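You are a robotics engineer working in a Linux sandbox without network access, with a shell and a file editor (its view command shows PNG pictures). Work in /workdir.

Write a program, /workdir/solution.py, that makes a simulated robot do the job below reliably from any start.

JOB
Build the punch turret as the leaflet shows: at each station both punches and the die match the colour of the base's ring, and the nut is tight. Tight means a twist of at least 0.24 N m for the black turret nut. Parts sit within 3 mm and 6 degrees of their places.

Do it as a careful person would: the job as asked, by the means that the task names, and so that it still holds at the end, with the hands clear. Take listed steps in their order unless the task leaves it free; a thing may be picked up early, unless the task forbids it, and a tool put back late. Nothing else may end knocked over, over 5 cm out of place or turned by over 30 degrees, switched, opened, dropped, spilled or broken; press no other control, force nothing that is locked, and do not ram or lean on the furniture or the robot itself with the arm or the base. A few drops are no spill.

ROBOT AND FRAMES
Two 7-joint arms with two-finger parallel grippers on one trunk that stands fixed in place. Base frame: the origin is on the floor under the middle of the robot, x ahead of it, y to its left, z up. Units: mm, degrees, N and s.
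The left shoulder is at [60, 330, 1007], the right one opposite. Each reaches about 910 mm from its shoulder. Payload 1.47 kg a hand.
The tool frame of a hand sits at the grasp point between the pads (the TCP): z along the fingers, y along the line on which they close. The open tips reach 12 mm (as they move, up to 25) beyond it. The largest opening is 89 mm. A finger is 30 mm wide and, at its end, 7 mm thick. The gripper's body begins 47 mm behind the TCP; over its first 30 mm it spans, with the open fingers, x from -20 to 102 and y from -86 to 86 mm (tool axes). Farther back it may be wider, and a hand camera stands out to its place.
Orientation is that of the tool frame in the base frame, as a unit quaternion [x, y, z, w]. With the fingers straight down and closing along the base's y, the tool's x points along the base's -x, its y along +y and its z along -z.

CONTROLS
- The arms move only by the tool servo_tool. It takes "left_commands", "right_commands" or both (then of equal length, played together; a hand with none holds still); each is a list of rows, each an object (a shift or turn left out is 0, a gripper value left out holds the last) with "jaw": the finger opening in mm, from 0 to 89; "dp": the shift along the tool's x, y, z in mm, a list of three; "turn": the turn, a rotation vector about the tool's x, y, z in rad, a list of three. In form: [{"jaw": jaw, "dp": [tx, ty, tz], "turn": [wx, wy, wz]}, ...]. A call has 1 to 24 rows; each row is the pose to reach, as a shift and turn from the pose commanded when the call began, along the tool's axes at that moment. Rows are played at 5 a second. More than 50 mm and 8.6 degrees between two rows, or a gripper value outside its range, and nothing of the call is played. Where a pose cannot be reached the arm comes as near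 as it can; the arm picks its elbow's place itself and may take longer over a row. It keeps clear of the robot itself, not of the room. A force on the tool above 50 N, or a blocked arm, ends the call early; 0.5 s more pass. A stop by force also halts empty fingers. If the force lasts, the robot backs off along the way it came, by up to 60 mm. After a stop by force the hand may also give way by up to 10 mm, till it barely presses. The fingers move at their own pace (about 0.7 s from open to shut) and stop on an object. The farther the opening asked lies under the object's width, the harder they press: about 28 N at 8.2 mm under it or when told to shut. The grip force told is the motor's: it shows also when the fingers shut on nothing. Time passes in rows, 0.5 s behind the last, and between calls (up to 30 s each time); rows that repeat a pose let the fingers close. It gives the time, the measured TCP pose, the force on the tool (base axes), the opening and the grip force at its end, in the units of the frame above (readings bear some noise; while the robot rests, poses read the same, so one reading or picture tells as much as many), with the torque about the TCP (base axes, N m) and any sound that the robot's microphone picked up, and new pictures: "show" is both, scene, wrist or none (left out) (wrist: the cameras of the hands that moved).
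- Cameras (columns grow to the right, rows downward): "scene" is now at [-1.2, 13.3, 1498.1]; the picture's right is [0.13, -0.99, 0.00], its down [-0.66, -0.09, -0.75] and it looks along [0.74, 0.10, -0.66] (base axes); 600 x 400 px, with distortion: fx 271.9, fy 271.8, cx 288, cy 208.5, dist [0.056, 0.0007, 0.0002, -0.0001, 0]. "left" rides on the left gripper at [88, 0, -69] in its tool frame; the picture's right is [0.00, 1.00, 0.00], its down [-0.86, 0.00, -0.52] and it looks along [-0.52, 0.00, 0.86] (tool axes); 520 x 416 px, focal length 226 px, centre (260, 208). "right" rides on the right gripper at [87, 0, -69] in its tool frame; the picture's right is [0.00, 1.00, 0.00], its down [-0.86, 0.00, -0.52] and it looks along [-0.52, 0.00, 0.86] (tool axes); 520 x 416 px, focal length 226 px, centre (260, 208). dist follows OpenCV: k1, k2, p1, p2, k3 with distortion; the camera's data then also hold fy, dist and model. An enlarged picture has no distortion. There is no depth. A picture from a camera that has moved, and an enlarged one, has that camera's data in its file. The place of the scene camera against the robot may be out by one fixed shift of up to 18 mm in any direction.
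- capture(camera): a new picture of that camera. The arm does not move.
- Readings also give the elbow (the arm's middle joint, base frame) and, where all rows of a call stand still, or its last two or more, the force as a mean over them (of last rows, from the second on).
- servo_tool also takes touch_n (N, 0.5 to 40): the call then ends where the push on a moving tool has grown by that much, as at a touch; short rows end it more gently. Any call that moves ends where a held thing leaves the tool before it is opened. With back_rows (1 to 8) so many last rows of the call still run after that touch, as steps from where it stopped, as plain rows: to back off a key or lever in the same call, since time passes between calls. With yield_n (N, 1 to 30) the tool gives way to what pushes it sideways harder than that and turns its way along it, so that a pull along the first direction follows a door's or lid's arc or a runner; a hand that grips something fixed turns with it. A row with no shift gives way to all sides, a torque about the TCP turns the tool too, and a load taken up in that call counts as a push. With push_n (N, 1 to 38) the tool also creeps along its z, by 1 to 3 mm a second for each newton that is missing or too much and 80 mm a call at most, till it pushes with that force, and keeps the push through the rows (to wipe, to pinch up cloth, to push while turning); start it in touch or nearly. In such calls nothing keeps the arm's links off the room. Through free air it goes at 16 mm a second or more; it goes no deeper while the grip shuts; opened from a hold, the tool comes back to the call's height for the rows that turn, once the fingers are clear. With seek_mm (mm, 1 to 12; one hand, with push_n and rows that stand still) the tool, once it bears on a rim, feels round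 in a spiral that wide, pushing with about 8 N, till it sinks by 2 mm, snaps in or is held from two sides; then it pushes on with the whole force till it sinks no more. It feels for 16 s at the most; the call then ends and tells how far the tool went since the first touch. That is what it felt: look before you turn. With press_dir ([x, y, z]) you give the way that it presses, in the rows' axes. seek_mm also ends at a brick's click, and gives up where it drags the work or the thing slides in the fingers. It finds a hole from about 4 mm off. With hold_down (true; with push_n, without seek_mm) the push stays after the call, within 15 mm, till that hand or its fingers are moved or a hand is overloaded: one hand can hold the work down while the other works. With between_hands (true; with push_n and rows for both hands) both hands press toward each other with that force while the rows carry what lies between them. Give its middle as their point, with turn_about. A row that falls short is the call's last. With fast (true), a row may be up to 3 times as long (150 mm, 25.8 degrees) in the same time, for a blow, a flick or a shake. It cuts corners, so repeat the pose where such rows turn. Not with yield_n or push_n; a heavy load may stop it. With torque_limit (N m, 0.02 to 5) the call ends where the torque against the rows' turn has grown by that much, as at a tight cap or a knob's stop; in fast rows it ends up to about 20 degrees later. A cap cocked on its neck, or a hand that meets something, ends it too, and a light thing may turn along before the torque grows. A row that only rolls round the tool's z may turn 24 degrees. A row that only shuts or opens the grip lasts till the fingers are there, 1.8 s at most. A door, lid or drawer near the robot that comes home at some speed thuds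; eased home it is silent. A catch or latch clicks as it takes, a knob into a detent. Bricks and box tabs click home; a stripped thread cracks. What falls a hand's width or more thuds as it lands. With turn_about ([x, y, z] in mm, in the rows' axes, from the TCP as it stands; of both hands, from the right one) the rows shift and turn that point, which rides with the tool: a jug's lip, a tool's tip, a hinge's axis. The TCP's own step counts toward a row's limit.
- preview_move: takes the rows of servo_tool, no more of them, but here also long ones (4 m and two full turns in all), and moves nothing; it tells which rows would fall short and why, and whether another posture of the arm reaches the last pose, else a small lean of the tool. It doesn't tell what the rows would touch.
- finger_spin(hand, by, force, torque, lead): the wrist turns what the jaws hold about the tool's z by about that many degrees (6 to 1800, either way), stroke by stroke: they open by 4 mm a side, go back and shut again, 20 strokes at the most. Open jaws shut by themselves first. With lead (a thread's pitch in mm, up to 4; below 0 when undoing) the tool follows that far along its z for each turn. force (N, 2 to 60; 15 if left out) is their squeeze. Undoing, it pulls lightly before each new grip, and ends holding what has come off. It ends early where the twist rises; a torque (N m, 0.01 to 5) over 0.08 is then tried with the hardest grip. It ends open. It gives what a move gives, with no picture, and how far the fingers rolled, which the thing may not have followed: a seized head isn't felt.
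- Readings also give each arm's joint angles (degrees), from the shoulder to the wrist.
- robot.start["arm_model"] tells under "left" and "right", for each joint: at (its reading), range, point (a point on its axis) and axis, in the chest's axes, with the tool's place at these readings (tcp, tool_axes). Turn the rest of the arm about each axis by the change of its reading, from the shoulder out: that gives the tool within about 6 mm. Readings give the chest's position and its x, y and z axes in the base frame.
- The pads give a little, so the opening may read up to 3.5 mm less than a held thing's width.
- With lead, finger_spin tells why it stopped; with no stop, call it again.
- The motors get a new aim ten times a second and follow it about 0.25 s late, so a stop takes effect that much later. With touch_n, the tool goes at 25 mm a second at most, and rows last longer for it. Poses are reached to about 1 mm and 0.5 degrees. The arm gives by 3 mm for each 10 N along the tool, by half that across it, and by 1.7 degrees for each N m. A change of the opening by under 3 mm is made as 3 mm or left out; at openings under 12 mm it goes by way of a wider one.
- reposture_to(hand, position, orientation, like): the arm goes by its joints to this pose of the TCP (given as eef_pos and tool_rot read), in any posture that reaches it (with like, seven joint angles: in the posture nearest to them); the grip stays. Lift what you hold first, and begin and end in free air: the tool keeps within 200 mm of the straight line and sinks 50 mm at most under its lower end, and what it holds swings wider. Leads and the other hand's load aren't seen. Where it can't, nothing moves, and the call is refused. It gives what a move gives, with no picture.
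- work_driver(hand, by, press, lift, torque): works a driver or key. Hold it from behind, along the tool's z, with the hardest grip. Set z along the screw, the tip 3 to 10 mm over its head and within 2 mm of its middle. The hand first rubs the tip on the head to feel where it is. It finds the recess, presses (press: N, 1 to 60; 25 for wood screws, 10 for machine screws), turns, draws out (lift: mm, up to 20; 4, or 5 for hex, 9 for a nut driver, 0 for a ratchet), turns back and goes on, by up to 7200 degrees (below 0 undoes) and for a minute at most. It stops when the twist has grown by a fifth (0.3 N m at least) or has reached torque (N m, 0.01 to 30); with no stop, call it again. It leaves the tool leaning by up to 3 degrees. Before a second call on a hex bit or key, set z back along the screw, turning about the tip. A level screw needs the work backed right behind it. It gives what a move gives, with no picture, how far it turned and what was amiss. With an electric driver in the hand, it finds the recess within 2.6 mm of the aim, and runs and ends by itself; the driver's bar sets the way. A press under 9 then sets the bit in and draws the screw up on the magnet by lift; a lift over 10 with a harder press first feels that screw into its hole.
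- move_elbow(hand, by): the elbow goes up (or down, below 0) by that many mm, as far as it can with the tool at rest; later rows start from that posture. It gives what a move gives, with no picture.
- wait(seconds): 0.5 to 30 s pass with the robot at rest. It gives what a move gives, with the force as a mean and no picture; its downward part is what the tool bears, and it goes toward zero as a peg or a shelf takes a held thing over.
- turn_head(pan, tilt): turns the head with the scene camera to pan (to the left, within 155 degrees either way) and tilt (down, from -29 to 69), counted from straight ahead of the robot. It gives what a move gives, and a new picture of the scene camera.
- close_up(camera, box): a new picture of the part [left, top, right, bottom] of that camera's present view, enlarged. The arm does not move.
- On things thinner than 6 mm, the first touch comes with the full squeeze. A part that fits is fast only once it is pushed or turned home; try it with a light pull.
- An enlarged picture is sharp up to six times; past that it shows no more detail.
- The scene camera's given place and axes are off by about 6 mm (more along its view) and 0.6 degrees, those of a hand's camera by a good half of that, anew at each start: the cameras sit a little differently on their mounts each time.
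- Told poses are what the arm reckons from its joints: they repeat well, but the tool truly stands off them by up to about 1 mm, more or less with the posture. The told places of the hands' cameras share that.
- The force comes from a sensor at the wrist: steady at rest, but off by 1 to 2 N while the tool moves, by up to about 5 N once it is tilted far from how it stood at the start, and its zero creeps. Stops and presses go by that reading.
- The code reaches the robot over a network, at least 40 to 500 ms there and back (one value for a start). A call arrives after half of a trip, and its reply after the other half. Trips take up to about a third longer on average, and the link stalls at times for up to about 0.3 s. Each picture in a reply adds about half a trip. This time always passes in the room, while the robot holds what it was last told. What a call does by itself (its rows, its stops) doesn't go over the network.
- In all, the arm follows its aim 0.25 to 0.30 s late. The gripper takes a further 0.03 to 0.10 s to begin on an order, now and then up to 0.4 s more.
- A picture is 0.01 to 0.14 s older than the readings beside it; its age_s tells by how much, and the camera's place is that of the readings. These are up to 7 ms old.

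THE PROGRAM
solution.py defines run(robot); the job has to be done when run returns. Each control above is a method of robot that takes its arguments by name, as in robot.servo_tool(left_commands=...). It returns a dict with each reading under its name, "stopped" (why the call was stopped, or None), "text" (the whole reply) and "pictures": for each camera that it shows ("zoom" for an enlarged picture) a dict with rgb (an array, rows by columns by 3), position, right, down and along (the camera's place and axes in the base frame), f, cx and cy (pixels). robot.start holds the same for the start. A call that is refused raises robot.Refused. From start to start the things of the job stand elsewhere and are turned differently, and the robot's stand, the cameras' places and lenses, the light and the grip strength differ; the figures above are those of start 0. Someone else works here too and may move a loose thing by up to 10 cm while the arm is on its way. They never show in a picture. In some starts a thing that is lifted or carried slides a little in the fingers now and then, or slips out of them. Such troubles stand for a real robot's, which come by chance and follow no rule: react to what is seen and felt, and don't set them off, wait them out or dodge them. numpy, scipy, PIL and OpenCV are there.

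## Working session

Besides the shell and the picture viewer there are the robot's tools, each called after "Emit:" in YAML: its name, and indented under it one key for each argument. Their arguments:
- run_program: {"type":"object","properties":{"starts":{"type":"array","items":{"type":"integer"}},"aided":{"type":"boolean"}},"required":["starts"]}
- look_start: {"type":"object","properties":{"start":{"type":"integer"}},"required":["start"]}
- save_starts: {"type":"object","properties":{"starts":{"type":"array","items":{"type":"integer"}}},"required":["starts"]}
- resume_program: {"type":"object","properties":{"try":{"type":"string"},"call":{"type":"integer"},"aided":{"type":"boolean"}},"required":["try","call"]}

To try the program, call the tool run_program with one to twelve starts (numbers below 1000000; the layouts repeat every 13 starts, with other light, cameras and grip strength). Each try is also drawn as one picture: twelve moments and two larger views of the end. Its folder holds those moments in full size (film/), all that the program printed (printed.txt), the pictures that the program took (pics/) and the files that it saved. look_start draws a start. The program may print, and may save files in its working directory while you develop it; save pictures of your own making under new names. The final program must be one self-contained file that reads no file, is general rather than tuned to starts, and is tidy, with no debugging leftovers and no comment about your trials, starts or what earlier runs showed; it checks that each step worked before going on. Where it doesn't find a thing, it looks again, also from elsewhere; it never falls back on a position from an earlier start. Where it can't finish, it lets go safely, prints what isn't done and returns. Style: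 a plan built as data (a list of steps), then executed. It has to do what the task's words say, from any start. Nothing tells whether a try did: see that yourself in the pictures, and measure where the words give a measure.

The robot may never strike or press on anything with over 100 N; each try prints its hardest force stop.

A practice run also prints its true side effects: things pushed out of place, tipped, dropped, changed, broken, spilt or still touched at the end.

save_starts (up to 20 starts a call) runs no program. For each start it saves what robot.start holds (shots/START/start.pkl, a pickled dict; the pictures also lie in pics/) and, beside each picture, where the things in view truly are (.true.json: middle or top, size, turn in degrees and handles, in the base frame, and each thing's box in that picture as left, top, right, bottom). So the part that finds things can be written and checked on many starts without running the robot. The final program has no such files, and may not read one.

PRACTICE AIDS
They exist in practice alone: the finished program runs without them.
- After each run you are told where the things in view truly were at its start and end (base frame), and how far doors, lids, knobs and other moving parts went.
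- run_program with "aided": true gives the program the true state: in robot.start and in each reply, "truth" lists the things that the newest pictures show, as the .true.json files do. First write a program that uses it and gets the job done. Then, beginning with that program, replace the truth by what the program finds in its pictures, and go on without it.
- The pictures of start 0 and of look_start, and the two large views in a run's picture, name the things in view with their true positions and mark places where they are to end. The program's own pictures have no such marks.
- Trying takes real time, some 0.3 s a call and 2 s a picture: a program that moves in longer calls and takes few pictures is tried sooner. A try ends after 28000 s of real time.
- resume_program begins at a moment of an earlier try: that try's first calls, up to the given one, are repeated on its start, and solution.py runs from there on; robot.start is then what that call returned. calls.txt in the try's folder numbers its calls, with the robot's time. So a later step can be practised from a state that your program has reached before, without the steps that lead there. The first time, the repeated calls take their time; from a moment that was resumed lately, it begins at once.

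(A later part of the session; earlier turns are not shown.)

```bash
cd /workdir; cat src/20_kin.py src/25_shape.py src/27_view.py
```

```text
class Kinematics:
    """Forward and closed-form inverse kinematics of one arm; joint 7 is the free parameter."""

    def __init__(self, start, side):
        model = start['arm_model'][side]
        chest = np.array(start['chest position'], float)
        self.at = np.radians(model['at'])
        self.low, self.high = np.radians(model['range']).T
        self.points = np.array(model['point']) + chest
        self.axes = unit(np.array(model['axis'], float))
        self.tcp = np.array(model['tcp']) + chest
        self.tool = Rot.from_matrix(np.array(model['tool_axes']).T).as_matrix()
        tcp, _, points, axes = self.forward(np.zeros(7))
        self.shoulder = points[0]
        self.sense = np.sign(axes[0, 2])
        self.upper = (points[3] - points[0])[[0, 2]]
        self.fore = (points[5] - points[3])[[0, 2]]
        self.hand = (tcp - points[5])[[0, 2]]

    def forward(self, q):
        rot, shift, points, axes = np.eye(3), np.zeros(3), [], []
        turns = Rot.from_rotvec(self.axes * (q - self.at)[:, None]).as_matrix()
        for point, axis, turn in zip(self.points, self.axes, turns):
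            points.append(rot @ point + shift)
            axes.append(rot @ axis)
            shift = shift + rot @ (point - turn @ point)
            rot = rot @ turn
        return rot @ self.tcp + shift, rot @ self.tool, np.array(points), np.array(axes)

    def postures(self, p, rot):
        """All postures (rad) for a pose, with their elbows, wrists and spare reach."""
        roll = np.tile(np.radians(np.arange(-170, 171, 2.5)), 2)
        branch = np.repeat([1, -1], len(roll) // 2)
        z = rot[:, 2]
        x6 = -np.cos(roll)[:, None] * rot[:, 0] + np.sin(roll)[:, None] * rot[:, 1]
        y6 = np.cross(z, x6)
        wrist = p - self.hand[1] * z - self.hand[0] * x6
        span = np.linalg.norm(wrist - self.shoulder, axis=1)
        d = (wrist - self.shoulder) / span[:, None]
        a, b = np.hypot(*self.upper), np.hypot(*self.fore)
        bend = (span ** 2 - a * a - b * b) / (2 * a * b)
        q4 = np.arccos(np.clip(bend, -1, 1)) + np.arctan2(*self.upper) - np.arctan2(*self.fore)
        c4, s4 = np.cos(q4), np.sin(q4)
        chord = np.arctan2(self.upper[0] + c4 * self.fore[0] + s4 * self.fore[1],
                           self.upper[1] - s4 * self.fore[0] + c4 * self.fore[1])
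        cone = q4 - chord
        along = (y6 * d).sum(1)
        e1 = unit(y6 - along[:, None] * d)
        k = -along / (np.tan(cone) * np.sqrt(1 - along ** 2) + 1e-9)
        side = k[:, None] * e1 + (branch * np.sqrt(np.clip(1 - k * k, 0, 1)))[:, None] * np.cross(d, e1)
        z3 = np.cos(chord)[:, None] * d - np.sin(chord)[:, None] * side
        x3 = np.sin(chord)[:, None] * d + np.cos(chord)[:, None] * side
        y3 = np.cross(z3, x3)
        z4 = c4[:, None] * z3 + s4[:, None] * x3
        x4 = np.cross(y3, z4)
        q5 = np.arctan2(-(y6 * x4).sum(1), (y6 * y3).sum(1))
        q6 = np.arctan2(np.cross(y6, z4) @ z, z4 @ z)
        elbow = self.shoulder + self.upper[0] * x3 + self.upper[1] * z3
        found = []
        for s in (1, -1):
            q = np.stack([self.sense * np.arctan2(s * z3[:, 1], s * z3[:, 0]),
                          s * np.arccos(np.clip(z3[:, 2], -1, 1)),
                          self.sense * np.arctan2(s * y3[:, 2], -s * x3[:, 2]),
                          q4, self.sense * q5, q6, self.sense * roll], 1)
            good = (abs(bend) < 1) & (abs(k) < 1) & ((q > self.low) & (q < self.high)).all(1)
            found.append((q[good], elbow[good], wrist[good], (a + b - span)[good]))
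        return [np.concatenate(column) for column in zip(*found)]
PAD_MIDDLE = np.array([0.0, 0.0, 4.5])

# The gripper as tapered blocks in the tool frame: middle and half size at either end.
BODY_BLOCKS = np.array([((0, 0, -47), (21, 48, 0), (0, 0, -160), (38, 48, 0)),
                        ((0, 0, -160), (40, 48, 0), (0, 0, -200), (42, 48, 0)),
                        ((-46, 0, -85), (11, 18, 0), (-46, 0, -122), (11, 18, 0)),
                        ((86, 0, -72), (15, 14, 0), (97, 0, -94), (15, 14, 0)),
                        ((80, 0, -97), (0, 5, 6), (35, 0, -125), (0, 5, 6))], float)


def finger_blocks(jaw):
    gap = jaw / 2
    tip = np.sqrt(55 ** 2 - (gap - 8) ** 2) - 30
    finger = np.array([((0, gap + 3.5, tip), (15, 3.5, 0), (0, gap + 3.5, tip - 40), (15, 3.5, 0)),
                       ((0, gap + 11, tip - 10), (9, 4, 0), (0, gap + 11, tip - 42), (9, 4, 0)),
                       ((0, gap + 12, tip - 42), (15, 8, 0), (0, 22, -60), (15, 8, 0)),
                       ((0, gap + 15, tip - 48), (8, 0, 9), (0, min(gap + 53, 86), tip - 72 - gap / 4), (8, 0, 9))])
    return np.concatenate([finger, finger * [[1, -1, 1], [1, 1, 1], [1, -1, 1], [1, 1, 1]]])


@lru_cache(maxsize=None)
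def hand_points(jaw):
    """Points on the gripper's surface, for clearance checks."""
    points = []
    for start, start_half, end, end_half in (*finger_blocks(jaw), *BODY_BLOCKS):
        pitch = 5 if start[2] > -45 else 9
        for t in np.linspace(0, 1, int(np.linalg.norm(end - start) / pitch) + 2):
            half = start_half + (end_half - start_half) * t
            ticks = [np.linspace(-1, 1, int(2 * h / pitch) + 2) if h else [0.0] for h in half]
            grid = np.stack(np.meshgrid(*ticks), -1).reshape(-1, 3)
            if 0 < t < 1:
                grid = grid[abs(grid).max(1) == 1]
            points.append(start + (end - start) * t + grid * half)
    return np.vstack(points)


def hold_of(grip):
    """The tool's pose in the frame of the part that it grips."""
    rot, tilt = attitude(0, grip.tilt), np.radians(grip.tilt)
    return Pose([-grip.ahead, 0, grip.low + 20 * np.cos(tilt) + 15 * np.sin(tilt)] - rot @ PAD_MIDDLE, rot)


def rear_of(tool):
    """The level direction in which the hand backs away."""
    return -unit((tool.axis + 0.01 * tool.rot[:, 0]) * [1, 1, 0])


def offsets(points, columns):
    """How far each point is outside and over each upright column (x, y, radius, top) that comes near."""
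    middle = points[:, :2].mean(0)
    span = np.hypot(*(points[:, :2] - middle).T).max()
    near = (np.hypot(*(columns[:, :2] - middle).T) - columns[:, 2] < span + 110)
    x, y, radius, top = columns[near & (columns[:, 3] > points[:, 2].min() - 110)].T
    return np.hypot(points[:, :1] - x, points[:, 1:2] - y) - radius, points[:, 2:] - top


def gaps(points, columns):
    """Distance of each point from the nearest column."""
    out, over = offsets(points, columns)
    return np.where((out > 0) & (over > 0), np.hypot(out, over), np.maximum(out, over)).min(1, initial=110)


def rise_to_clear(points, columns, margin):
    """How far the points must rise to be level with the top of every column within a margin of them."""
    out, over = offsets(points, columns)
    return -over[out < margin].min(initial=110)


def link_gaps(tool, elbows, wrists, columns):
    """Clearance of forearm and wrist, for each of several postures."""
    knuckle = tool([0, 0, -235])
    balls = [wrists + (elbows - wrists) * t for t in (0, 0.15, 0.3, 0.5, 0.75, 1)] + [(wrists + knuckle) / 2]
    return gaps(np.vstack(balls), columns).reshape(len(balls), -1).min(0) - 60
# A cue names the channel in which an edge shows, and its sign there: log brightness, red against green,
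# blue against yellow, and either ring colour.  The last one stands for a step in any channel.
CUES = {'dark': (0, -1), 'red': (1, 1), 'green': (1, -1), 'blue': (2, 1), 'brass': (2, -1), 'ring': (3, 1),
        'any': (4, 1)}
FAINTEST_STEP = np.array([0.016, 4.5, 4.0, 4.5], np.float32)
CUE_WEIGHT = np.array([1.0, 2.5, 1.5, 2.5, 1.0])
DIRECTIONS = 16
FINEST_PIXEL = 0.3


class View:
    """A picture, reduced by some factor, with its camera; mount corrects the camera's told pose."""

    def __init__(self, picture, mount, reduce=1.0, tool=None, jaw=0):
        axes = np.array([picture['right'], picture['down'], picture['along']]).T
        self.told, self.mount = Pose(picture['position'], Rot.from_matrix(axes).as_matrix()), mount
        rgb = cv2.resize(np.float32(picture['rgb']), None, fx=1 / reduce, fy=1 / reduce, interpolation=cv2.INTER_AREA)
        self.f, self.centre = picture['f'] / reduce, np.array([picture['cx'], picture['cy']]) / reduce - 0.5
        self.size = np.array(rgb.shape[1::-1])
        r, g, b = cv2.split(cv2.GaussianBlur(rgb, (0, 0), 0.9))
        tint = r + b - 2 * g
        self.channels = np.dstack([np.log((r + g + b) / 3 + 15), tint, b - r, abs(tint)]) / FAINTEST_STEP
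        self.free = np.zeros(rgb.shape[:2], np.uint8)
        self.free[3:-3, 3:-3] = 1
        self.maps = {}
        if tool is not None:
            self.mask_fingers(tool, jaw)

    @property
    def camera(self):
        return self.told * self.mount

    def project(self, points):
        seen = self.camera.inverse()(points)
        return self.centre + self.f * seen[..., :2] / np.maximum(seen[..., 2:], 1)

    def rays(self, pixels):
        flat = (np.asarray(pixels) - self.centre) / self.f
        return np.concatenate([flat, np.ones_like(flat[..., :1])], -1) @ self.camera.rot.T

    def pixel_size(self, point):
        return max(self.camera.inverse()(point)[2], 1) / self.f

    def shows(self, pixels):
        x, y = np.clip(np.round(pixels), 0, self.size - 1).astype(int).T
        return self.free[y, x] > 0

    def sample(self, pixels):
        return cv2.remap(self.channels, np.float32(pixels), None, cv2.INTER_LINEAR, borderMode=cv2.BORDER_REPLICATE)

    def mask_fingers(self, tool, jaw):
        corners = np.array(list(product((-1, 1), repeat=3)))
        for start, start_half, end, end_half in finger_blocks(jaw):
            points = np.vstack([start + corners * (start_half + 0.8), end + corners * (end_half + 0.8)])
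            outline = cv2.convexHull(np.int32(self.project(tool(points))))
            cv2.fillConvexPoly(self.free, outline, 0)

    def edges(self, parts, others):
        """The visible edge points of some parts: points, pixels, normals in the picture, and cues."""
        eye = self.camera.p
        rows = np.vstack([part.edges(eye) for part in parts])
        rows = rows[self.shows(self.project(rows[:, :3]))]
        for part in (*parts, *others):
            rows = rows[~part.hides(rows[:, :3], eye)]
        points, pixels = rows[:, :3], self.project(rows[:, :3])
        normals = unit(self.project(points + 0.1 * rows[:, 3:6]) - pixels)[:, ::-1] * [1, -1]
        side = ((self.project(points + 0.02 * rows[:, 6:9]) - pixels) * normals).sum(1)
        return points, pixels, normals * np.where(side < 0, -1, 1)[:, None], rows[:, 9].astype(int)

    def response(self, cue, direction):
        """How well each pixel's surroundings show an edge of one cue and direction, from 0 to 1."""
        if not self.maps:
            gx, gy = (cv2.Sobel(self.channels, cv2.CV_32F, *order) / 8 for order in ((1, 0), (0, 1)))
            length = np.maximum(np.hypot(gx, gy), 1.5)
            self.maps['gradient'] = gx / length, gy / length
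        if (cue, direction) not in self.maps:
            gx, gy = self.maps['gradient']
            c, s, _ = np.float32(compass(direction * 360 / DIRECTIONS))
            fit = abs(c * gx[..., :3] + s * gy[..., :3]).max(2) if cue == 4 else c * gx[..., cue] + s * gy[..., cue]
            self.maps[cue, direction] = cv2.dilate(np.maximum(fit, 0) ** 5, np.ones((3, 3)))
        return self.maps[cue, direction]

    def best_shift(self, parts, others, reach, taken=()):
        """Slides the parts' edges over the picture, avoiding the places of the parts that are taken.

        Gives the best match and its shift at constant height.
        """
        _, pixels, normals, cues = self.edges(parts, others)
        if len(cues) < 15:
            return 0.0, np.zeros(3)
        middle = parts[0].middle
        n = int(reach / self.pixel_size(middle)) + 1
        total = np.zeros((2 * n + 1, 2 * n + 1), np.float32)
        directions = np.round(bearing(normals.T) * DIRECTIONS / 360).astype(int) % DIRECTIONS
        for (x, y), cue, direction in zip(np.round(pixels).astype(int), cues, directions):
            patch = self.response(cue, direction)[max(y - n, 0):y + n + 1, max(x - n, 0):x + n + 1]
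            top, left = max(n - y, 0), max(n - x, 0)
            total[top:top + patch.shape[0], left:left + patch.shape[1]] += np.float32(CUE_WEIGHT[cue]) * patch
        for part in taken:
            where = self.project(part.middle) - self.project(middle) + n
            cv2.circle(total, np.int32(where).tolist(), int(1.4 * part.radius / self.pixel_size(middle)), 0, -1)
        _, best, _, where = cv2.minMaxLoc(cv2.GaussianBlur(total, (0, 0), 0.8))
        ray = self.rays(self.project(middle) + where - n)
        shift = self.camera.p + ray * (middle[2] - self.camera.p[2]) / min(ray[2], -0.1) - middle
        return best / CUE_WEIGHT[cues].sum(), shift

    def measure(self, parts, others, window):
        """Finds the picture's edges near the parts': points, normals of the edges' sight planes, weights."""
        points, pixels, normals, cues = self.edges(parts, others)
        if not len(cues):
            return points, points, np.zeros(0), np.zeros(0, bool)
        n = int(max(window / self.pixel_size(parts[0].middle), 2.5)) + 1
        profiles = self.sample(pixels[:, None] + normals[:, None] * np.arange(-n - 2, n + 3)[:, None])
        steps = (profiles[:, 2:] - profiles[:, :-2]) / 2
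        steps = np.dstack([steps, np.linalg.norm(steps[..., :3], axis=2)])[np.arange(len(cues)), :, cues]
        before, here, after = steps[:, :-2], steps[:, 1:-1], steps[:, 2:]
        peaks = (here >= before) & (here > after) & (here > 1)
        nearness = np.exp(-(np.arange(-n, n + 1) / n) ** 2)
        best = np.arange(len(cues)), np.argmax(peaks * np.sqrt(abs(here)) * nearness, 1)
        bend = np.minimum(before[best] - 2 * here[best] + after[best], -1e-6)
        offsets = best[1] - n + np.clip((before[best] - after[best]) / (2 * bend), -1, 1)
        found = pixels + normals * offsets[:, None]
        planes = unit(np.cross(self.rays(found), self.rays(found + normals[:, ::-1] * [1, -1])))
        return points, planes, CUE_WEIGHT[cues], peaks[best]


def align(parts, views, others, slack, window):
    """Moves the parts as one body onto their edges in the views; gives the share of their edges that it found.

    slack is the expected error of their pose: three shifts and three turns.
    """
    pivot = parts[0].middle
    stiffness = (np.array(slack) * np.repeat([1, np.pi / 180], 3)) ** -2.0
    total = np.zeros(6)
    for reach in (window, window, *np.geomspace(window, 0.9, 5)[1:], 0.9):
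        normal, pull = np.diag(stiffness), -stiffness * total
        hits = visible = 0.0
        for view in views:
            points, planes, weights, found = view.measure(parts, others, reach)
            miss = (planes * (points - view.camera.p)).sum(1)
            grain = max(0.3, 0.5 * view.pixel_size(pivot))
            rows = np.hstack([planes, np.cross(points - pivot, planes)])
            trust = found * weights / (1 + (miss / max(grain, reach / 2)) ** 2) ** 2 / grain ** 2 / 4
            normal += rows.T @ (rows * trust[:, None])
            pull -= rows.T @ (trust * miss)
            hits += weights[found & (abs(miss) < 2 * grain)].sum()
            visible += weights.sum()
        step = np.linalg.solve(normal, pull)
        total += step
        change = Pose(pivot + step[:3], turn(np.degrees(step[3:]))) * Pose(-pivot)
        for part in parts:
            part.pose = change * part.pose
    return hits / max(visible, 40)


def solve_mount(sightings, base, mount_slack, base_slack):
    """Fits a correction of a camera's mount and the base's pose to pairs of a view and the base's apparent pose in it.

    Gives both, and the largest misfit of a station that is left.
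    """
    centres = STATIONS + UP * shape_of('base', None).solids[0][2]
    seen = [view.camera.inverse()(pose(centres)) for view, pose in sightings]
    slack = np.concatenate([mount_slack, base_slack])

    def unpack(x):
        return Pose(x[:3], turn(x[3:6])), base.shifted(x[6:9]).spun(x[9])

    def misfit(x):
        mount, pose = unpack(x)
        expected = np.vstack([(view.camera * mount).inverse()(pose(centres)) for view, _ in sightings])
        return np.cross(unit(np.vstack(seen)), expected).ravel()

    best = least_squares(lambda x: np.concatenate([misfit(x) / 0.35, x / slack]), np.zeros(10), x_scale=slack).x
    return *unpack(best), abs(misfit(best)).max()
```

```bash
cd /workdir; cat src/30_arm.py src/40_bench.py
```

```text
class Arm:
    """One arm with its hand camera: readings, straight moves and moves by the joints."""

    def __init__(self, robot, side):
        self.robot, self.side = robot, side
        self.kin = Kinematics(robot.start, side)
        self.mount = Pose([0, 0, 0])
        self.load = self.grasp = self.load_width = None
        self.note(robot.start)
        self.aim = self.pose
        whole = View(robot.start['pictures'][side], self.mount)
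        self.lens, self.optics = self.pose.inverse() * whole.camera, (whole.f, whole.centre, whole.size)

    def note(self, reply):
        """Takes over the readings of a reply, and notices when the load has gone."""
        def read(name):
            return np.array(reply[f'{self.side}_{name}'], float)
        self.pose = Pose(read('eef_pos'), Rot.from_quat(read('tool_rot')).as_matrix())
        self.joints = np.radians(read('joint angles'))
        self.force, self.width = read('contact_force'), float(read('gripper_width'))
        self.stopped = reply['stopped'] or ''
        if self.stopped:
            self.aim = self.pose
        if self.load:
            part = self.load
            part.pose = self.pose * self.grasp
            if self.width < self.load_width - 7 or 'left the tool' in self.stopped:
                self.load, part.lost = None, True
                raise Setback(f'the {part} slipped out of the {self.side} hand')

    def rest(self, seconds=0.5):
        self.note(self.robot.wait(seconds=seconds))

    def servo(self, rows, **options):
        self.note(self.robot.servo_tool(**{self.side + '_commands': rows}, **options))

    def move(self, goal, step=30.0, **options):
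        """Straight move of the commanded pose; tells whether it ran to its end."""
        while True:
            change = self.aim.inverse() * goal
            spin = turn_of(change.rot)
            count = max(1, int(np.ceil(max(length(change.p) / step, length(spin) / 6))))
            shares = np.arange(1, min(count, 24) + 1) / count
            self.aim = self.aim * Pose(change.p * shares[-1], turn(spin * shares[-1]))
            self.servo([{'dp': list(change.p * s), 'turn': list(np.radians(spin) * s)} for s in shares], **options)
            if self.stopped or count <= 24:
                return not self.stopped

    def shift(self, offset, **options):
        return self.move(self.aim.shifted(offset), **options)

    def set_jaw(self, jaw):
        if abs(jaw - self.width) > 2:
            self.servo([{'jaw': float(jaw)}])

    def settle(self, goal, point=PAD_MIDDLE, within=0.4):
        """Gently brings a point of the tool to where the goal has it; gives the distance that is left."""
        for _ in range(5):
            miss, twist = goal(point) - self.pose(point), turn_of(goal.rot @ self.pose.rot.T)
            if length(miss * [1, 1, 0.5]) < within and length(twist) < 0.5:
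                break
            gain = 1.0 if length(miss) > 2 else 0.6
            rot = turn(twist * gain * (length(twist) > 0.35)) @ self.aim.rot
            if not self.move(Pose(self.aim(point) + gain * miss - rot @ point, rot), touch_n=7):
                break
        return length(goal(point) - self.pose(point))

    def postures(self, tool, columns):
        """The usable postures for a pose and their costs: elbow high, joints and reach to spare."""
        q, elbow, wrist, spare = self.kin.postures(tool.p, tool.rot)
        if not len(q):
            return q, np.zeros(0)
        to_limit = np.minimum(q - self.kin.low, self.kin.high - q).min(1)
        room = link_gaps(tool, elbow, wrist, columns)
        cost = (np.clip(1260 - elbow[:, 2], 0, None) / 60 + 0.5 * abs(q[:, 2]) + 0.3 * abs(q[:, 4])
                + 8 * np.clip(0.35 - to_limit, 0, 1) + np.clip(35 - spare, 0, None) / 8
                + 4 * np.clip(0.25 - abs(q[:, 5]), 0, 1) + np.clip(45 - room, 0, None) / 8)
        usable = (room > 8) & (elbow[:, 2] > self.kin.shoulder[2] + 70)
        return q[usable], cost[usable]

    def posture(self, tool, columns, near=None, pull=1.5):
        """The best posture for a pose and its cost, which may include the joints' way from another."""
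        q, cost = self.postures(tool, columns)
        if not len(q):
            return None, np.inf
        if near is not None:
            cost = cost + pull * np.linalg.norm(q - near, axis=1)
        return q[np.argmin(cost)], cost.min()

    def body(self):
        """Points of the gripper and of what it carries."""
        points = hand_points(int(self.width) + 1)[::3]
        return np.vstack([points, self.grasp(self.load.hull())]) if self.load else points

    def swing_gap(self, q0, q1, columns):
        """Least clearance on the way from one posture to another, or the first sign that there is none."""
        body, least = self.body(), np.inf
        for q in np.linspace(q0, q1, int(abs(q1 - q0).max() / 0.04) + 2):
            p, rot, joints, _ = self.kin.forward(q)
            tool = Pose(p, rot)
            gap = min(gaps(tool(body), columns).min(), link_gaps(tool, joints[3:4], joints[5:6], columns)[0] + 10)
            if gap < min(least - 3, 0) and np.isfinite(least):
                return gap
            least = min(least, gap)
        return least

    def home(self):
        side = np.sign(self.kin.shoulder[1])
        return Pose(self.kin.shoulder + [360, 150 * side, 190], attitude(15 * side, 25))

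    def follow(self, poses, last, columns):
        """The smoothest chain of postures through some poses that ends in a given one, or None."""
        chains, costs = self.joints[None, None], np.zeros(1)
        for q, cost in (*(self.postures(pose, columns) for pose in poses), (last[None], 0)):
            if not len(q):
                return None
            totals = costs[:, None] + 4 * ((chains[:, -1, None] - q) ** 2).sum(2)
            chains, costs = np.concatenate([chains[totals.argmin(0)], q[:, None]], 1), totals.min(0) + 0.3 * cost
        return list(chains[0]) if abs(np.diff(chains[0], axis=0)).max() < 1.6 else None

    def low_ways(self, goal, q, columns):
        """Ways that keep a load close to the bench: level at first, and rising only near the goal."""
        twist, body = turn_of(goal.rot @ self.pose.rot.T), self.body()
        rises = {0, 25, 60, 120, max(0, round(goal.p[2] - self.pose.p[2]))}
        for rise, back, detour in sorted(product(rises, (0, 50, 110), (0, 60)), key=lambda way: way[0] + sum(way)):
            first, high = self.pose.shifted(UP * rise), goal.shifted(rear_of(goal) * back)
            last = high.shifted(UP * min(0, first.p[2] - high.p[2]))
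            count = int(max(length(last.p - first.p) / 130, length(twist) / 40, 2 if detour else 0)) + 1
            poses = [first] if rise > 10 else []
            for s in np.arange(1, count + 1) / count:
                poses.append(Pose(first.p + (last.p - first.p) * s - [detour * (s < 1), 0, 0],
                                  turn(twist * s) @ first.rot))
            if back and high.p[2] > last.p[2] + 10:
                poses.append(high)
            poses = [pose for pose in poses if length(pose.p - goal.p) > 10]
            if all(pose.p[0] > BENCH_EDGE + 30 and gaps(pose(body), columns).min() > 8 for pose in poses):
                yield self.follow(poses, q, columns)

    def high_ways(self, goal, q, columns):
        """Ways by postures above and behind the two ends and high over the bench, the shortest first."""
        def exits(tool, near):
            back = unit((self.kin.shoulder - tool.p) * [1, 1, 0])
            above = [self.posture(tool.shifted(rise * UP + retreat * back), columns, near, 6)[0]
                     for rise, retreat in ((50, 20), (110, 0), (110, 60), (170, 100))]
            above = [[via] for via in above if via is not None]
            aloft = [self.posture(Pose(self.kin.shoulder * [1, y, 1] + [400, 0, z], rot), columns, near, 6)[0]
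                     for y, z, rot in product((0.5, 1.2), (230, 350), (tool.rot, attitude(0, 30)))]
            return [[]] + above + [first + [via] for first in [[]] + above[1:2] for via in aloft if via is not None]
        yield [self.joints, q]
        ways = [[self.joints, *a, *b[::-1], q] for a, b in product(exits(self.pose, self.joints), exits(goal, q))]
        yield from sorted(ways, key=lambda way: sum(length(b - a) + 1 for a, b in zip(way, way[1:])))

    def travel(self, goal, columns, near=None):
        """Goes by the joints to a pose in free air, on a way that clears all known things."""
        q, _ = self.posture(goal, columns, near)
        if q is None:
            raise Setback(f'the {self.side} arm cannot reach {goal.p.round()}')
        gap = lru_cache(maxsize=None)(lambda a, b: self.swing_gap(np.array(a), np.array(b), columns))
        at_ends = min(gap(tuple(k), tuple(k)) for k in (self.joints, q)) - 3
        choices = [(self.low_ways, 10)] * bool(self.load) + [(self.high_ways, 25), (self.high_ways, 10)]
        for ways, margin in choices:
            for way in filter(None, ways(goal, q, columns)):
                if all(gap(tuple(a), tuple(b)) >= min(margin, at_ends) for a, b in zip(way, way[1:])):
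                    for via in way[1:]:
                        self.swing(via)
                    return
        raise Setback(f'no clear way for the {self.side} arm to {goal.p.round()}')

    def swing(self, q, splits=5):
        """Moves the joints evenly to a posture, in halves where the way bulges or is refused."""
        path = np.array([self.kin.forward(k)[0] for k in np.linspace(self.joints, q, 9)])
        bulge = np.linspace(path[0], path[-1], 9) - path
        p, rot, _, _ = self.kin.forward(q)
        try:
            if np.linalg.norm(bulge, axis=1).max() < 150 and bulge[:, 2].max() < 40:
                reply = self.robot.reposture_to(hand=self.side, position=list(p), like=list(np.degrees(q)),
                                                orientation=list(Rot.from_matrix(rot).as_quat()))
                self.aim = Pose(p, rot)
                self.note(reply)
                if self.stopped:
                    raise Setback(f'the {self.side} arm was stopped: {self.stopped}')
                return
        except self.robot.Refused:
            pass
        if not splits:
            raise Setback(f'the {self.side} arm refuses to go to {p.round()}')
        self.swing((self.joints + q) / 2, splits - 1)
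        self.swing(q, splits - 1)

    def viewpoint(self, point, heading, tilt, distance):
        """The tool pose from which the camera sees a point just above the fingers."""
        rot = attitude(heading, tilt)
        return Pose(point - rot @ self.lens([0, -0.15 * distance, distance]), rot)

    def look(self, parts, margin):
        """A view of the hand camera, enlarged to show some parts with a margin round them."""
        camera, (f, middle, size) = self.pose * self.lens * self.mount, self.optics
        seen = camera.inverse()(np.vstack([parts[0].middle, *(part.edges(camera.p)[:, :3] for part in parts)]))
        depths = np.maximum(seen[:, 2:], 50)
        low, high = (np.clip(middle + f * (seen[:, :2] + side) / depths, 0, size) for side in (-margin, margin))
        half = np.clip(((high.max(0) - low.min(0)) / size).max(), 1 / 6, 1) * size / 2
        centre = np.clip((high.max(0) + low.min(0)) / 2, half, size - half)
        box = [int(round(v)) for v in (*(centre - half), *(centre + half))]
        picture = self.robot.close_up(camera=self.side, box=box)['pictures']['zoom']
        return View(picture, self.mount, max(1, FINEST_PIXEL * picture['f'] / depths.mean()), self.pose, self.width)
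GOOD_MATCH = 0.6

# Expected errors of a pose (three shifts, three turns): on a known level, anywhere, in a hand, and lying.
ON_LEVEL = (4, 4, 0.7, 0.2, 0.2, 5)
STANDING = (4, 4, 4, 0.7, 0.7, 5)
TUMBLED = (5, 5, 5, 6, 6, 8)


def grid(xs, ys, pitch):
    return [np.array([x, y, 0.0]) for x in np.arange(xs[0], xs[1] + 1, pitch) for y in np.arange(ys[0], ys[1] + 1, pitch)]


def most_central(views, point):
    return min(views, key=lambda view: abs(view.project(point) / view.size - 0.5).max())


class Bench:
    """What is believed to stand on the bench, and the means to check that in pictures."""

    def __init__(self):
        self.parts = [Part(kind, colour) for kind, colour in KIT]
        self.fixtures = []
        self.base = self.parts[0]

    def things(self, *skip):
        return [thing for thing in self.parts + self.fixtures if thing.pose and not thing.lost and thing not in skip]

    def columns(self, *skip):
        """Everything that the arms must keep clear of; what is not yet found is covered by one broad column."""
        columns = [(BENCH_EDGE + 1e4, 0, 1e4, BENCH_HEIGHT), (0, 0, 170, 1600)]
        if self.base not in self.things():
            columns.append((BENCH_EDGE + 250, 0, 280, BENCH_HEIGHT + self.base.height))
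        elif not self.fixtures:
            columns.append((BENCH_EDGE + 250, 0, 400, BENCH_HEIGHT + 105))
        return np.array(columns + [column for thing in self.things(*skip) for column in thing.columns()])

    def plate(self, kind):
        return next(part for part in self.parts if part.kind == kind)

    def turret(self):
        """The uppermost plate of the turret, followed by the parts that sit fast in it."""
        plate = [part for part in self.parts if part.kind in PLATES and (part.fitted or part is self.base)][-1]
        return [plate] + [part for part in self.parts if part.fitted and part.kind in ('die', 'upper punch')
                          and HANDLING[part.kind].plate == plate.kind]

    def carry_along(self, moved, before):
        """Applies the change of the first of some moved parts to the rest of the turret."""
        change = moved[0].pose * before.inverse()
        for part in self.parts:
            if (part.fitted or part is self.base) and part not in moved:
                part.pose = change * part.pose

    def seat(self, kind, station):
        """Where a part of some kind belongs."""
        plate = self.plate(HANDLING[kind].plate).pose
        spot = plate(UP * HANDLING[kind].seat + (0 if station is None else STATIONS[station]))
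        return Pose(spot).spun(plate.yaw)

    def level(self, spot, *skip):
        """The point of the highest broad surface over a spot."""
        x, y, radius, top = self.columns(*skip).T
        under = (radius > 30) & (np.hypot(x - spot[0], y - spot[1]) < radius) & (top < BENCH_HEIGHT + 200)
        return np.array([*spot[:2], top[under].max(initial=BENCH_HEIGHT)])

    def rest_on_level(self, part):
        """Raises a part that seems to be sunk a little into what it rests on."""
        points = part.pose(part.hull())
        lowest = points[np.argmin(points[:, 2])]
        sunk = self.level(lowest, part)[2] - lowest[2]
        if 0 < sunk < 4:
            part.pose = part.pose.shifted(UP * sunk)

    def lift_needed(self, part, pose):
        """How far a part at a pose must rise to come free of the hole or post that it may be in or on."""
        return max(0, rise_to_clear(pose(part.hull()), self.columns(part), 1))

    def match(self, parts, view, reach, slack, tweaks=(np.eye(3),)):
        """Moves some parts as one body to where a view shows them; tells whether it shows them near there."""
        others, pivot = self.things(*parts), parts[0].middle
        taken = [part for part in others if part.colour and part.colour == parts[0].colour and not part.fitted]
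        trials = []
        for tweak in tweaks:
            copies = [part.at(Pose(pivot, tweak) * Pose(-pivot) * part.pose) for part in parts]
            score, shift = view.best_shift(copies, others, reach, taken)
            trials.append((score, [copy.at(copy.pose.shifted(shift)) for copy in copies]))
        copies = max(trials, key=lambda trial: trial[0])[1]
        if align(copies, [view], others, slack, 2.5) < GOOD_MATCH:
            return False
        for part, copy in zip(parts, copies):
            part.pose = copy.pose
        return True

    def hunt(self, part, views, spots, poses, reach, holder=None):
        """Tries some poses round each spot; gives the likeliest places of a part with their scores, best first."""
        taken = [other for other in self.things(part) if other.kind in HANDLING and other.kind not in PLATES]

        def screen(guess):
            return [Part(holder, None, Pose([*guess.pose.p[:2], BENCH_HEIGHT]))] if holder else []
        guesses = []
        for spot in spots:
            view = most_central(views, spot)
            for pose in poses:
                guess = part.at(pose.shifted(spot))
                score, shift = view.best_shift([guess], screen(guess), reach, taken)
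                guesses.append((score, view, part.at(guess.pose.shifted(shift))))
        found = []
        for _, view, guess in sorted(guesses, key=lambda guess: -guess[0])[:12]:
            slack = TUMBLED if 10 < guess.pose.lean < 170 else ON_LEVEL if holder else STANDING
            score = align([guess], [view], screen(guess) or self.things(part), slack, 4)
            hidden = [other.hides(guess.pose(guess.hull()), view.camera.p) for other in self.things(part)
                      if other.kind in PLATES and not other.fitted]
            if (all(length(guess.middle - other.middle) > other.radius + 5 for other in taken)
                    and all(share.mean() < 0.8 for share in hidden)):
                found.append((score, guess.pose))
        return sorted(found, key=lambda find: -find[0])

    def lay_out_fixtures(self):
        """Infers the racks, the board and the leaflet behind them from where the parts stand."""
        def add(kind, spot):
            self.fixtures.append(Part(kind, None, Pose([*spot[:2], BENCH_HEIGHT])))
        found = self.things(self.base)
        uppers = sorted((part.pose.p for part in found if part.kind == 'upper punch'), key=lambda p: p[1])
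        if len(uppers) < 2:
            raise Setback('the rack is not in view')
        row = unit(uppers[-1] - uppers[0])
        for part in found:
            holder = HANDLING[part.kind].holder
            for step in (-21, 0, 21) if 'block' in holder else (0,):
                add(holder, part.pose.p + step * row)
            if 'block' in holder:
                add('rack plate', part.pose.p)
        for y in np.arange(-100, 200, 50):
            add('leaflet', [uppers[-1][0] + 190, y])
```

```bash
cd /workdir; cat src/50_eyes.py src/60_plan.py
```

```text
WORK_AREA = (480, 880), (-300, 400)
WHOLE_BENCH = (440, 940), (-700, 700)

# Views of the base for calibrating a hand camera: heading from the line of sight of the shoulder, tilt, distance.
CALIBRATION_VIEWS = [(0, 35, 380), (-60, 50, 265), (60, 50, 265), (0, 50, 265), (-30, 35, 450), (30, 60, 330)]


class Lookout:
    """Finds the parts with the head's and the hands' cameras."""

    def __init__(self, robot, bench, arms):
        self.robot, self.bench, self.arms = robot, bench, arms
        self.mount = Pose([0, 0, 0])

    def park(self, but=None):
        for arm in self.arms:
            if arm is not but and length(arm.pose.p - arm.home().p) > 15:
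                arm.travel(arm.home(), self.bench.columns(arm.load))

    def scene_views(self, area):
        """Enlarged, overlapping views of the head camera that cover an area of the bench."""
        self.park()
        whole = View(self.robot.capture(camera='scene')['pictures']['scene'], self.mount)
        pixels = whole.project(np.array(list(product(*area, (BENCH_HEIGHT, BENCH_HEIGHT + 100)))))
        size = np.array([180, 120])
        first, last = (np.clip(p, 0, whole.size - size) for p in (pixels.min(0) - 15, pixels.max(0) + 15 - size))
        counts = np.ceil(np.maximum(last - first, 0) / (size - 50)).astype(int) + 1
        views = []
        for corner in np.int32(list(product(*map(np.linspace, first, last, counts)))):
            picture = self.robot.close_up(camera='scene', box=[*corner.tolist(), *(corner + size).tolist()])
            views.append(View(picture['pictures']['zoom'], self.mount, max(1, picture['pictures']['zoom']['f'] / 850)))
        return views

    def spot_in_stock(self, part, views):
        """Looks for a part that stands as it was laid out."""
        how = HANDLING[part.kind]
        spots = [spot + UP * (BENCH_HEIGHT + how.stock) for spot in grid(*WORK_AREA, 100)]
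        found = self.bench.hunt(part, views, spots, part.attitudes(False), 60, how.holder or 'board')
        part.lost = not found or found[0][0] < 0.5
        part.pose = Pose(np.mean(spots, 0)) if part.lost else found[0][1]

    def calibrate(self, arm):
        """Works out how the hand camera sits on its mount, from several views of the base."""
        bench, base, sightings = self.bench, self.bench.base, []
        if base not in bench.things():
            self.spot_in_stock(base, self.scene_views(WORK_AREA))
        if base.lost:
            self.search(base)
        self.park(but=arm)
        for turned, tilt, distance in CALIBRATION_VIEWS:
            goal = arm.viewpoint(base.pose(UP * 30), bearing(base.pose.p - arm.kin.shoulder) + turned, tilt, distance)
            if arm.posture(goal, bench.columns())[0] is None:
                continue
            arm.travel(goal, bench.columns())
            arm.rest()
            view, before = arm.look([base], 30 if sightings else 60), base.pose
            if not bench.match([base], view, 25 if sightings else 55, (15, 15, 15, 1, 1, 5)):
                base.lost = True
                raise Setback('the base is not where it was')
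            sightings.append((view, base.pose))
            base.pose = Pose([*base.pose.p[:2], before.p[2]]).spun(base.pose.yaw)
        mount, pose, misfit = solve_mount(sightings, base.pose, (4, 4, 8, 0.35, 0.35, 0.35), (30, 30, 0.5, 5))
        if len(sightings) < 3 or misfit > 2:
            raise Setback(f'the views of the {arm.side} hand camera do not agree')
        arm.mount, base.pose = arm.mount * mount, pose

    def survey(self):
        """Corrects the head camera by the base, and finds all other parts with it."""
        bench, views = self.bench, self.scene_views(WORK_AREA)
        view, seen = most_central(views, bench.base.pose.p), bench.base.at(bench.base.pose)
        if not bench.match([seen], view, 45, (20, 20, 20, 1, 1, 5)):
            self.search(bench.base)
            raise Setback('the base is not where it was')
        change, _, _ = solve_mount([(view, seen.pose)], bench.base.pose, (12, 12, 15, 0.5, 0.5, 0.5), 4 * [0.4])
        self.mount = self.mount * change
        for view in views:
            view.mount = self.mount
        for part in bench.parts[1:]:
            part.lost = True
        for part in bench.parts[1:]:
            self.spot_in_stock(part, views)
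        bench.lay_out_fixtures()

    def go_and_see(self, point, away_from=None):
        """Brings a free hand's camera to where it sees a point from above; gives that arm."""
        columns, options = self.bench.columns(), []
        for arm, turned, (tilt, distance) in product(self.arms, range(-80, 81, 40), ((35, 260), (55, 260), (45, 400))):
            goal = arm.viewpoint(point, bearing(point - arm.kin.shoulder) + turned, tilt, distance)
            eye = goal(arm.lens.p)
            if (arm.load or gaps(goal(arm.body()), columns).min() < 25
                    or away_from is not None and length(eye - away_from) < 90):
                continue
            hidden = any(thing.hides(point[None] + 15 * UP, eye)[0] for thing in self.bench.things()
                         if thing.kind in HANDLING and length((thing.middle - point)[:2]) > 20)
            cost = arm.posture(goal, columns)[1] + distance / 50 + length(goal.p - arm.pose.p) / 300 + 10 * hidden
            options.append((cost, arm, goal))
        cost, arm, goal = min(options, key=lambda option: option[0], default=(np.inf, None, None))
        if np.isinf(cost):
            return None
        self.park(but=arm)
        arm.travel(goal, columns)
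        arm.rest()
        return arm

    def outlooks(self, part):
        """Ever wider sets of views, each with the spots of the bench that it covers."""
        def from_above(centre):
            arm = self.go_and_see(self.bench.level(centre))
            if arm:
                yield [arm.look([part.at(Pose(self.bench.level(centre)))], 150)], [
                    centre + step for step in grid((-100, 100), (-100, 100), 100)]
        last = np.clip(part.middle, *np.array([*WHOLE_BENCH, (0, 0)]).T)
        yield from from_above(last)
        yield self.scene_views(WHOLE_BENCH), grid(*WHOLE_BENCH, 100)
        for centre in sorted(grid((520, 780), (-560, 560), 224), key=lambda centre: length(centre - last)):
            yield from from_above(centre)

    def search(self, part):
        """Finds a part that has been moved or dropped, however it has come to rest."""
        bench, last = self.bench, part.pose
        part.lost = True
        self.arms[0].rest(2)
        for views, spots in self.outlooks(part):
            spots = [bench.level(spot) for spot in spots]
            if part.fitted or part is bench.base:
                spots = [np.array([*spot[:2], last.p[2]]) for spot in spots]
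            elif bench.plate(HANDLING[part.kind].plate) in (bench.turret()[0], bench.base):
                spots += [bench.seat(part.kind, station).p for station in (range(4) if part.colour else [None])]
            tried = []
            for score, pose in bench.hunt(part, views, spots, part.attitudes(True), 60):
                if score > 0.45 and len(tried) < 3 and all(length(part.at(pose).middle - p) > 30 for p in tried):
                    tried.append(part.at(pose).middle)
                    if self.confirm(part, pose):
                        return
        part.pose = last
        raise Setback(f'the {part} is nowhere to be seen')

    def confirm(self, part, pose):
        """Checks from two sides whether a lost part is near a pose, and takes it as found if so."""
        bench, guess, views = self.bench, part.at(pose), []
        for _ in range(2):
            arm = self.go_and_see(guess.middle, views[0].camera.p if views else None)
            if not arm:
                return False
            views.append(arm.look([guess], 40))
            if len(views) == 1:
                spot = guess.middle - UP * (guess.radius if 45 < pose.lean < 135 else guess.height / 2)
                found = bench.hunt(part, views, [spot], part.attitudes(True), 35)
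                if not found or found[0][0] < GOOD_MATCH:
                    return False
                guess.pose = found[0][1]
        if not bench.match([guess], views[1], 15, TUMBLED) or align([guess], views, bench.things(), TUMBLED, 3) < GOOD_MATCH:
            return False
        if part.kind in PLATES:
            guess.pose = guess.pose.spun(wrap(part.pose.yaw - guess.pose.yaw) - wrap(part.pose.yaw - guess.pose.yaw, 90))
        part.pose, part.lost = guess.pose, False
        return True

    def sight(self, arm, part, reach, slack=STANDING):
        """Corrects where a loose part is believed to rest."""
        if not self.bench.match([part], arm.look([part], reach), reach, slack):
            part.lost = True
            raise Setback(f'the {part} is not where it was')

    def sight_turret(self, arm, view):
        """Corrects where the turret is believed to stand; tells whether the view shows it."""
        group = self.bench.turret()
        before = group[0].pose
        if not self.bench.match(group, view, 12, (3, 3, 0.5, 0.1, 0.1, 2)):
            return False
        self.bench.carry_along(group, before)
        return True

    def sight_load(self, arm, view):
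        """Corrects how the load is believed to sit in the hand; tells whether the view shows it."""
        tips = [turn(arm.pose.rot[:, 1] * angle) for angle in (-20, -12, -6, 0, 6, 12, 20)]
        seen = (self.bench.match([arm.load], view, 9, STANDING)
                or self.bench.match([arm.load], view, 16, TUMBLED, tips))
        arm.grasp = arm.pose.inverse() * arm.load.pose
        return seen

    def ring_colours(self):
        """The colours of the base's rings, station by station."""
        base, tints, eye = self.bench.base, np.zeros(4), None
        for _ in range(2):
            arm = self.go_and_see(base.pose(UP * 30), eye)
            view = arm.look([base], 15)
            if not self.sight_turret(arm, view):
                base.lost = True
                raise Setback('the base is not where it was')
            eye = view.camera.p
            for station, centre in enumerate(STATIONS):
                ring = base.pose(centre + compass(np.arange(0, 360, 10)) * 17.5 + UP * 30)
                pixels = view.project(ring)
                tints[station] += (view.sample(pixels[None])[0, :, 1] * view.shows(pixels) * ~base.hides(ring, eye)).sum()
        colours = ['red' if tint > 0 else 'green' for tint in tints]
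        if colours.count('red') != 2 or abs(tints).min() < 30:
            raise Setback('the colours of the rings are unclear')
        return colours
HOVER = 10.0

Pick = namedtuple('Pick', 'cost arm hold width posture')
Place = namedtuple('Place', 'cost spin posture')


def cheapest(options):
    return min((option for option in options if option and np.isfinite(option.cost)),
               key=lambda option: option.cost, default=None)


class Planner:
    """Chooses the arm, the grip and the directions from which a part is taken and set down."""

    def __init__(self, bench, arms):
        self.bench, self.arms = bench, arms

    @staticmethod
    def stance(arm, tool, jaw, rise, columns):
        """The cost and the posture of working at a tool pose, with the room to rise from it."""
        outward = tool.axis @ unit((tool.p - arm.kin.shoulder) * [1, 1, 0])
        if tool.axis[2] > -0.2 or outward < -0.55:
            return np.inf, None
        q, cost = arm.posture(tool, columns)
        if q is None:
            return np.inf, None
        points = tool(hand_points(int(jaw)))
        room = gaps(points, columns[columns[:, 3] > points[:, 2].min() - 0.5]).min()
        if room < 0.5:
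            return np.inf, None
        cost = max(cost, arm.posture(tool.shifted(UP * rise), columns, q)[1]) + 1 - outward
        return cost + 0.1 * max(0, 25 - room) + 0.7 * max(0, 12 - room) + 2 * max(0, 4 - room), q

    def picks(self, arm, part, grip, spins, ends):
        columns, rise = self.bench.columns(part), max(self.bench.lift_needed(part, part.pose) + 15, 55)
        for spin in spins:
            hold = ends.spun(spin) * hold_of(grip)
            cost, q = self.stance(arm, part.pose * hold, grip.width + 16, rise, columns)
            yield Pick(cost, arm, hold, grip.width, q)

    def shortfall(self, part, tool, width, margin=2):
        """How far over a tool pose the hand has to let go of a part, so as to touch nothing."""
        return max(0, rise_to_clear(tool(hand_points(int(width) + 8)), self.bench.columns(part), margin) + 1)

    def place(self, arm, part, hold, width, target, fall, spins=None):
        """The best way to set a held part down at a target, into which it may fall by some height."""
        columns, entry = self.bench.columns(part), self.bench.lift_needed(part, target) + HOVER
        options = []
        for spin in spins or range(0, 360, 90 if part.kind in PLATES else 5):
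            tool = target.spun(spin) * hold
            if not len(arm.kin.postures(tool.p, tool.rot)[0]):
                continue
            for drop in {self.shortfall(part, tool, width, margin) for margin in (2, 7)} if fall else [0]:
                if drop <= fall:
                    cost, q = self.stance(arm, tool.shifted(UP * drop), width + 8, entry - drop, columns)
                    options.append(Place(cost + drop / 4, spin, q))
        return cheapest(options)

    def transfer(self, part, target, fall, spins=None, flipped=False):
        """The best way to take a part from which it can be set down at a target, or None."""
        ends = part.reversed(Pose([0, 0, 0])) if flipped else Pose([0, 0, 0])
        pick_spins = range(0, 360, 90 if part.kind == 'base' else 10)
        best = None
        for (rank, grip), arm in product(enumerate(HANDLING[part.kind].grips), self.arms):
            if best and best.cost < 3 * rank:
                break
            picks = [pick for pick in self.picks(arm, part, grip, pick_spins, ends) if np.isfinite(pick.cost)]
            for pick in picks if part.kind in PLATES else filter(None, [cheapest(picks)]):
                place = self.place(arm, part, pick.hold, grip.width, target, fall, spins)
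                if place:
                    best = cheapest([best, pick._replace(cost=pick.cost + place.cost + 3 * rank)])
        return best

    def rests(self, part):
        """Poses on free bench in front of the robot in which a part can be left, upright if it stands safely."""
        columns = self.bench.columns(part)[1:]
        spots = [self.bench.level(spot, part) for spot in grid((470, 710), (-380, 380), 40)]
        spots.sort(key=lambda spot: length((spot - [BENCH_EDGE + 60, 60, 0])[:2]))
        standing = part.kind != 'upper punch' and part.pose.lean < 135
        poses = part.attitudes(False)[:1] if standing else [
            pose for pose in part.attitudes(True) if 45 < pose.lean < 135][::3]
        for spot in spots:
            ring = spot + compass(np.arange(0, 360, 30)) * (part.radius if standing else part.height / 2) + 0.5 * UP
            flat = all(self.bench.level(point, part)[2] == spot[2] for point in ring)
            if flat and gaps(np.vstack([spot, ring]), columns[columns[:, 3] > spot[2] + 1]).min() > 25:
                yield from (pose.shifted(spot) for pose in poses)
```

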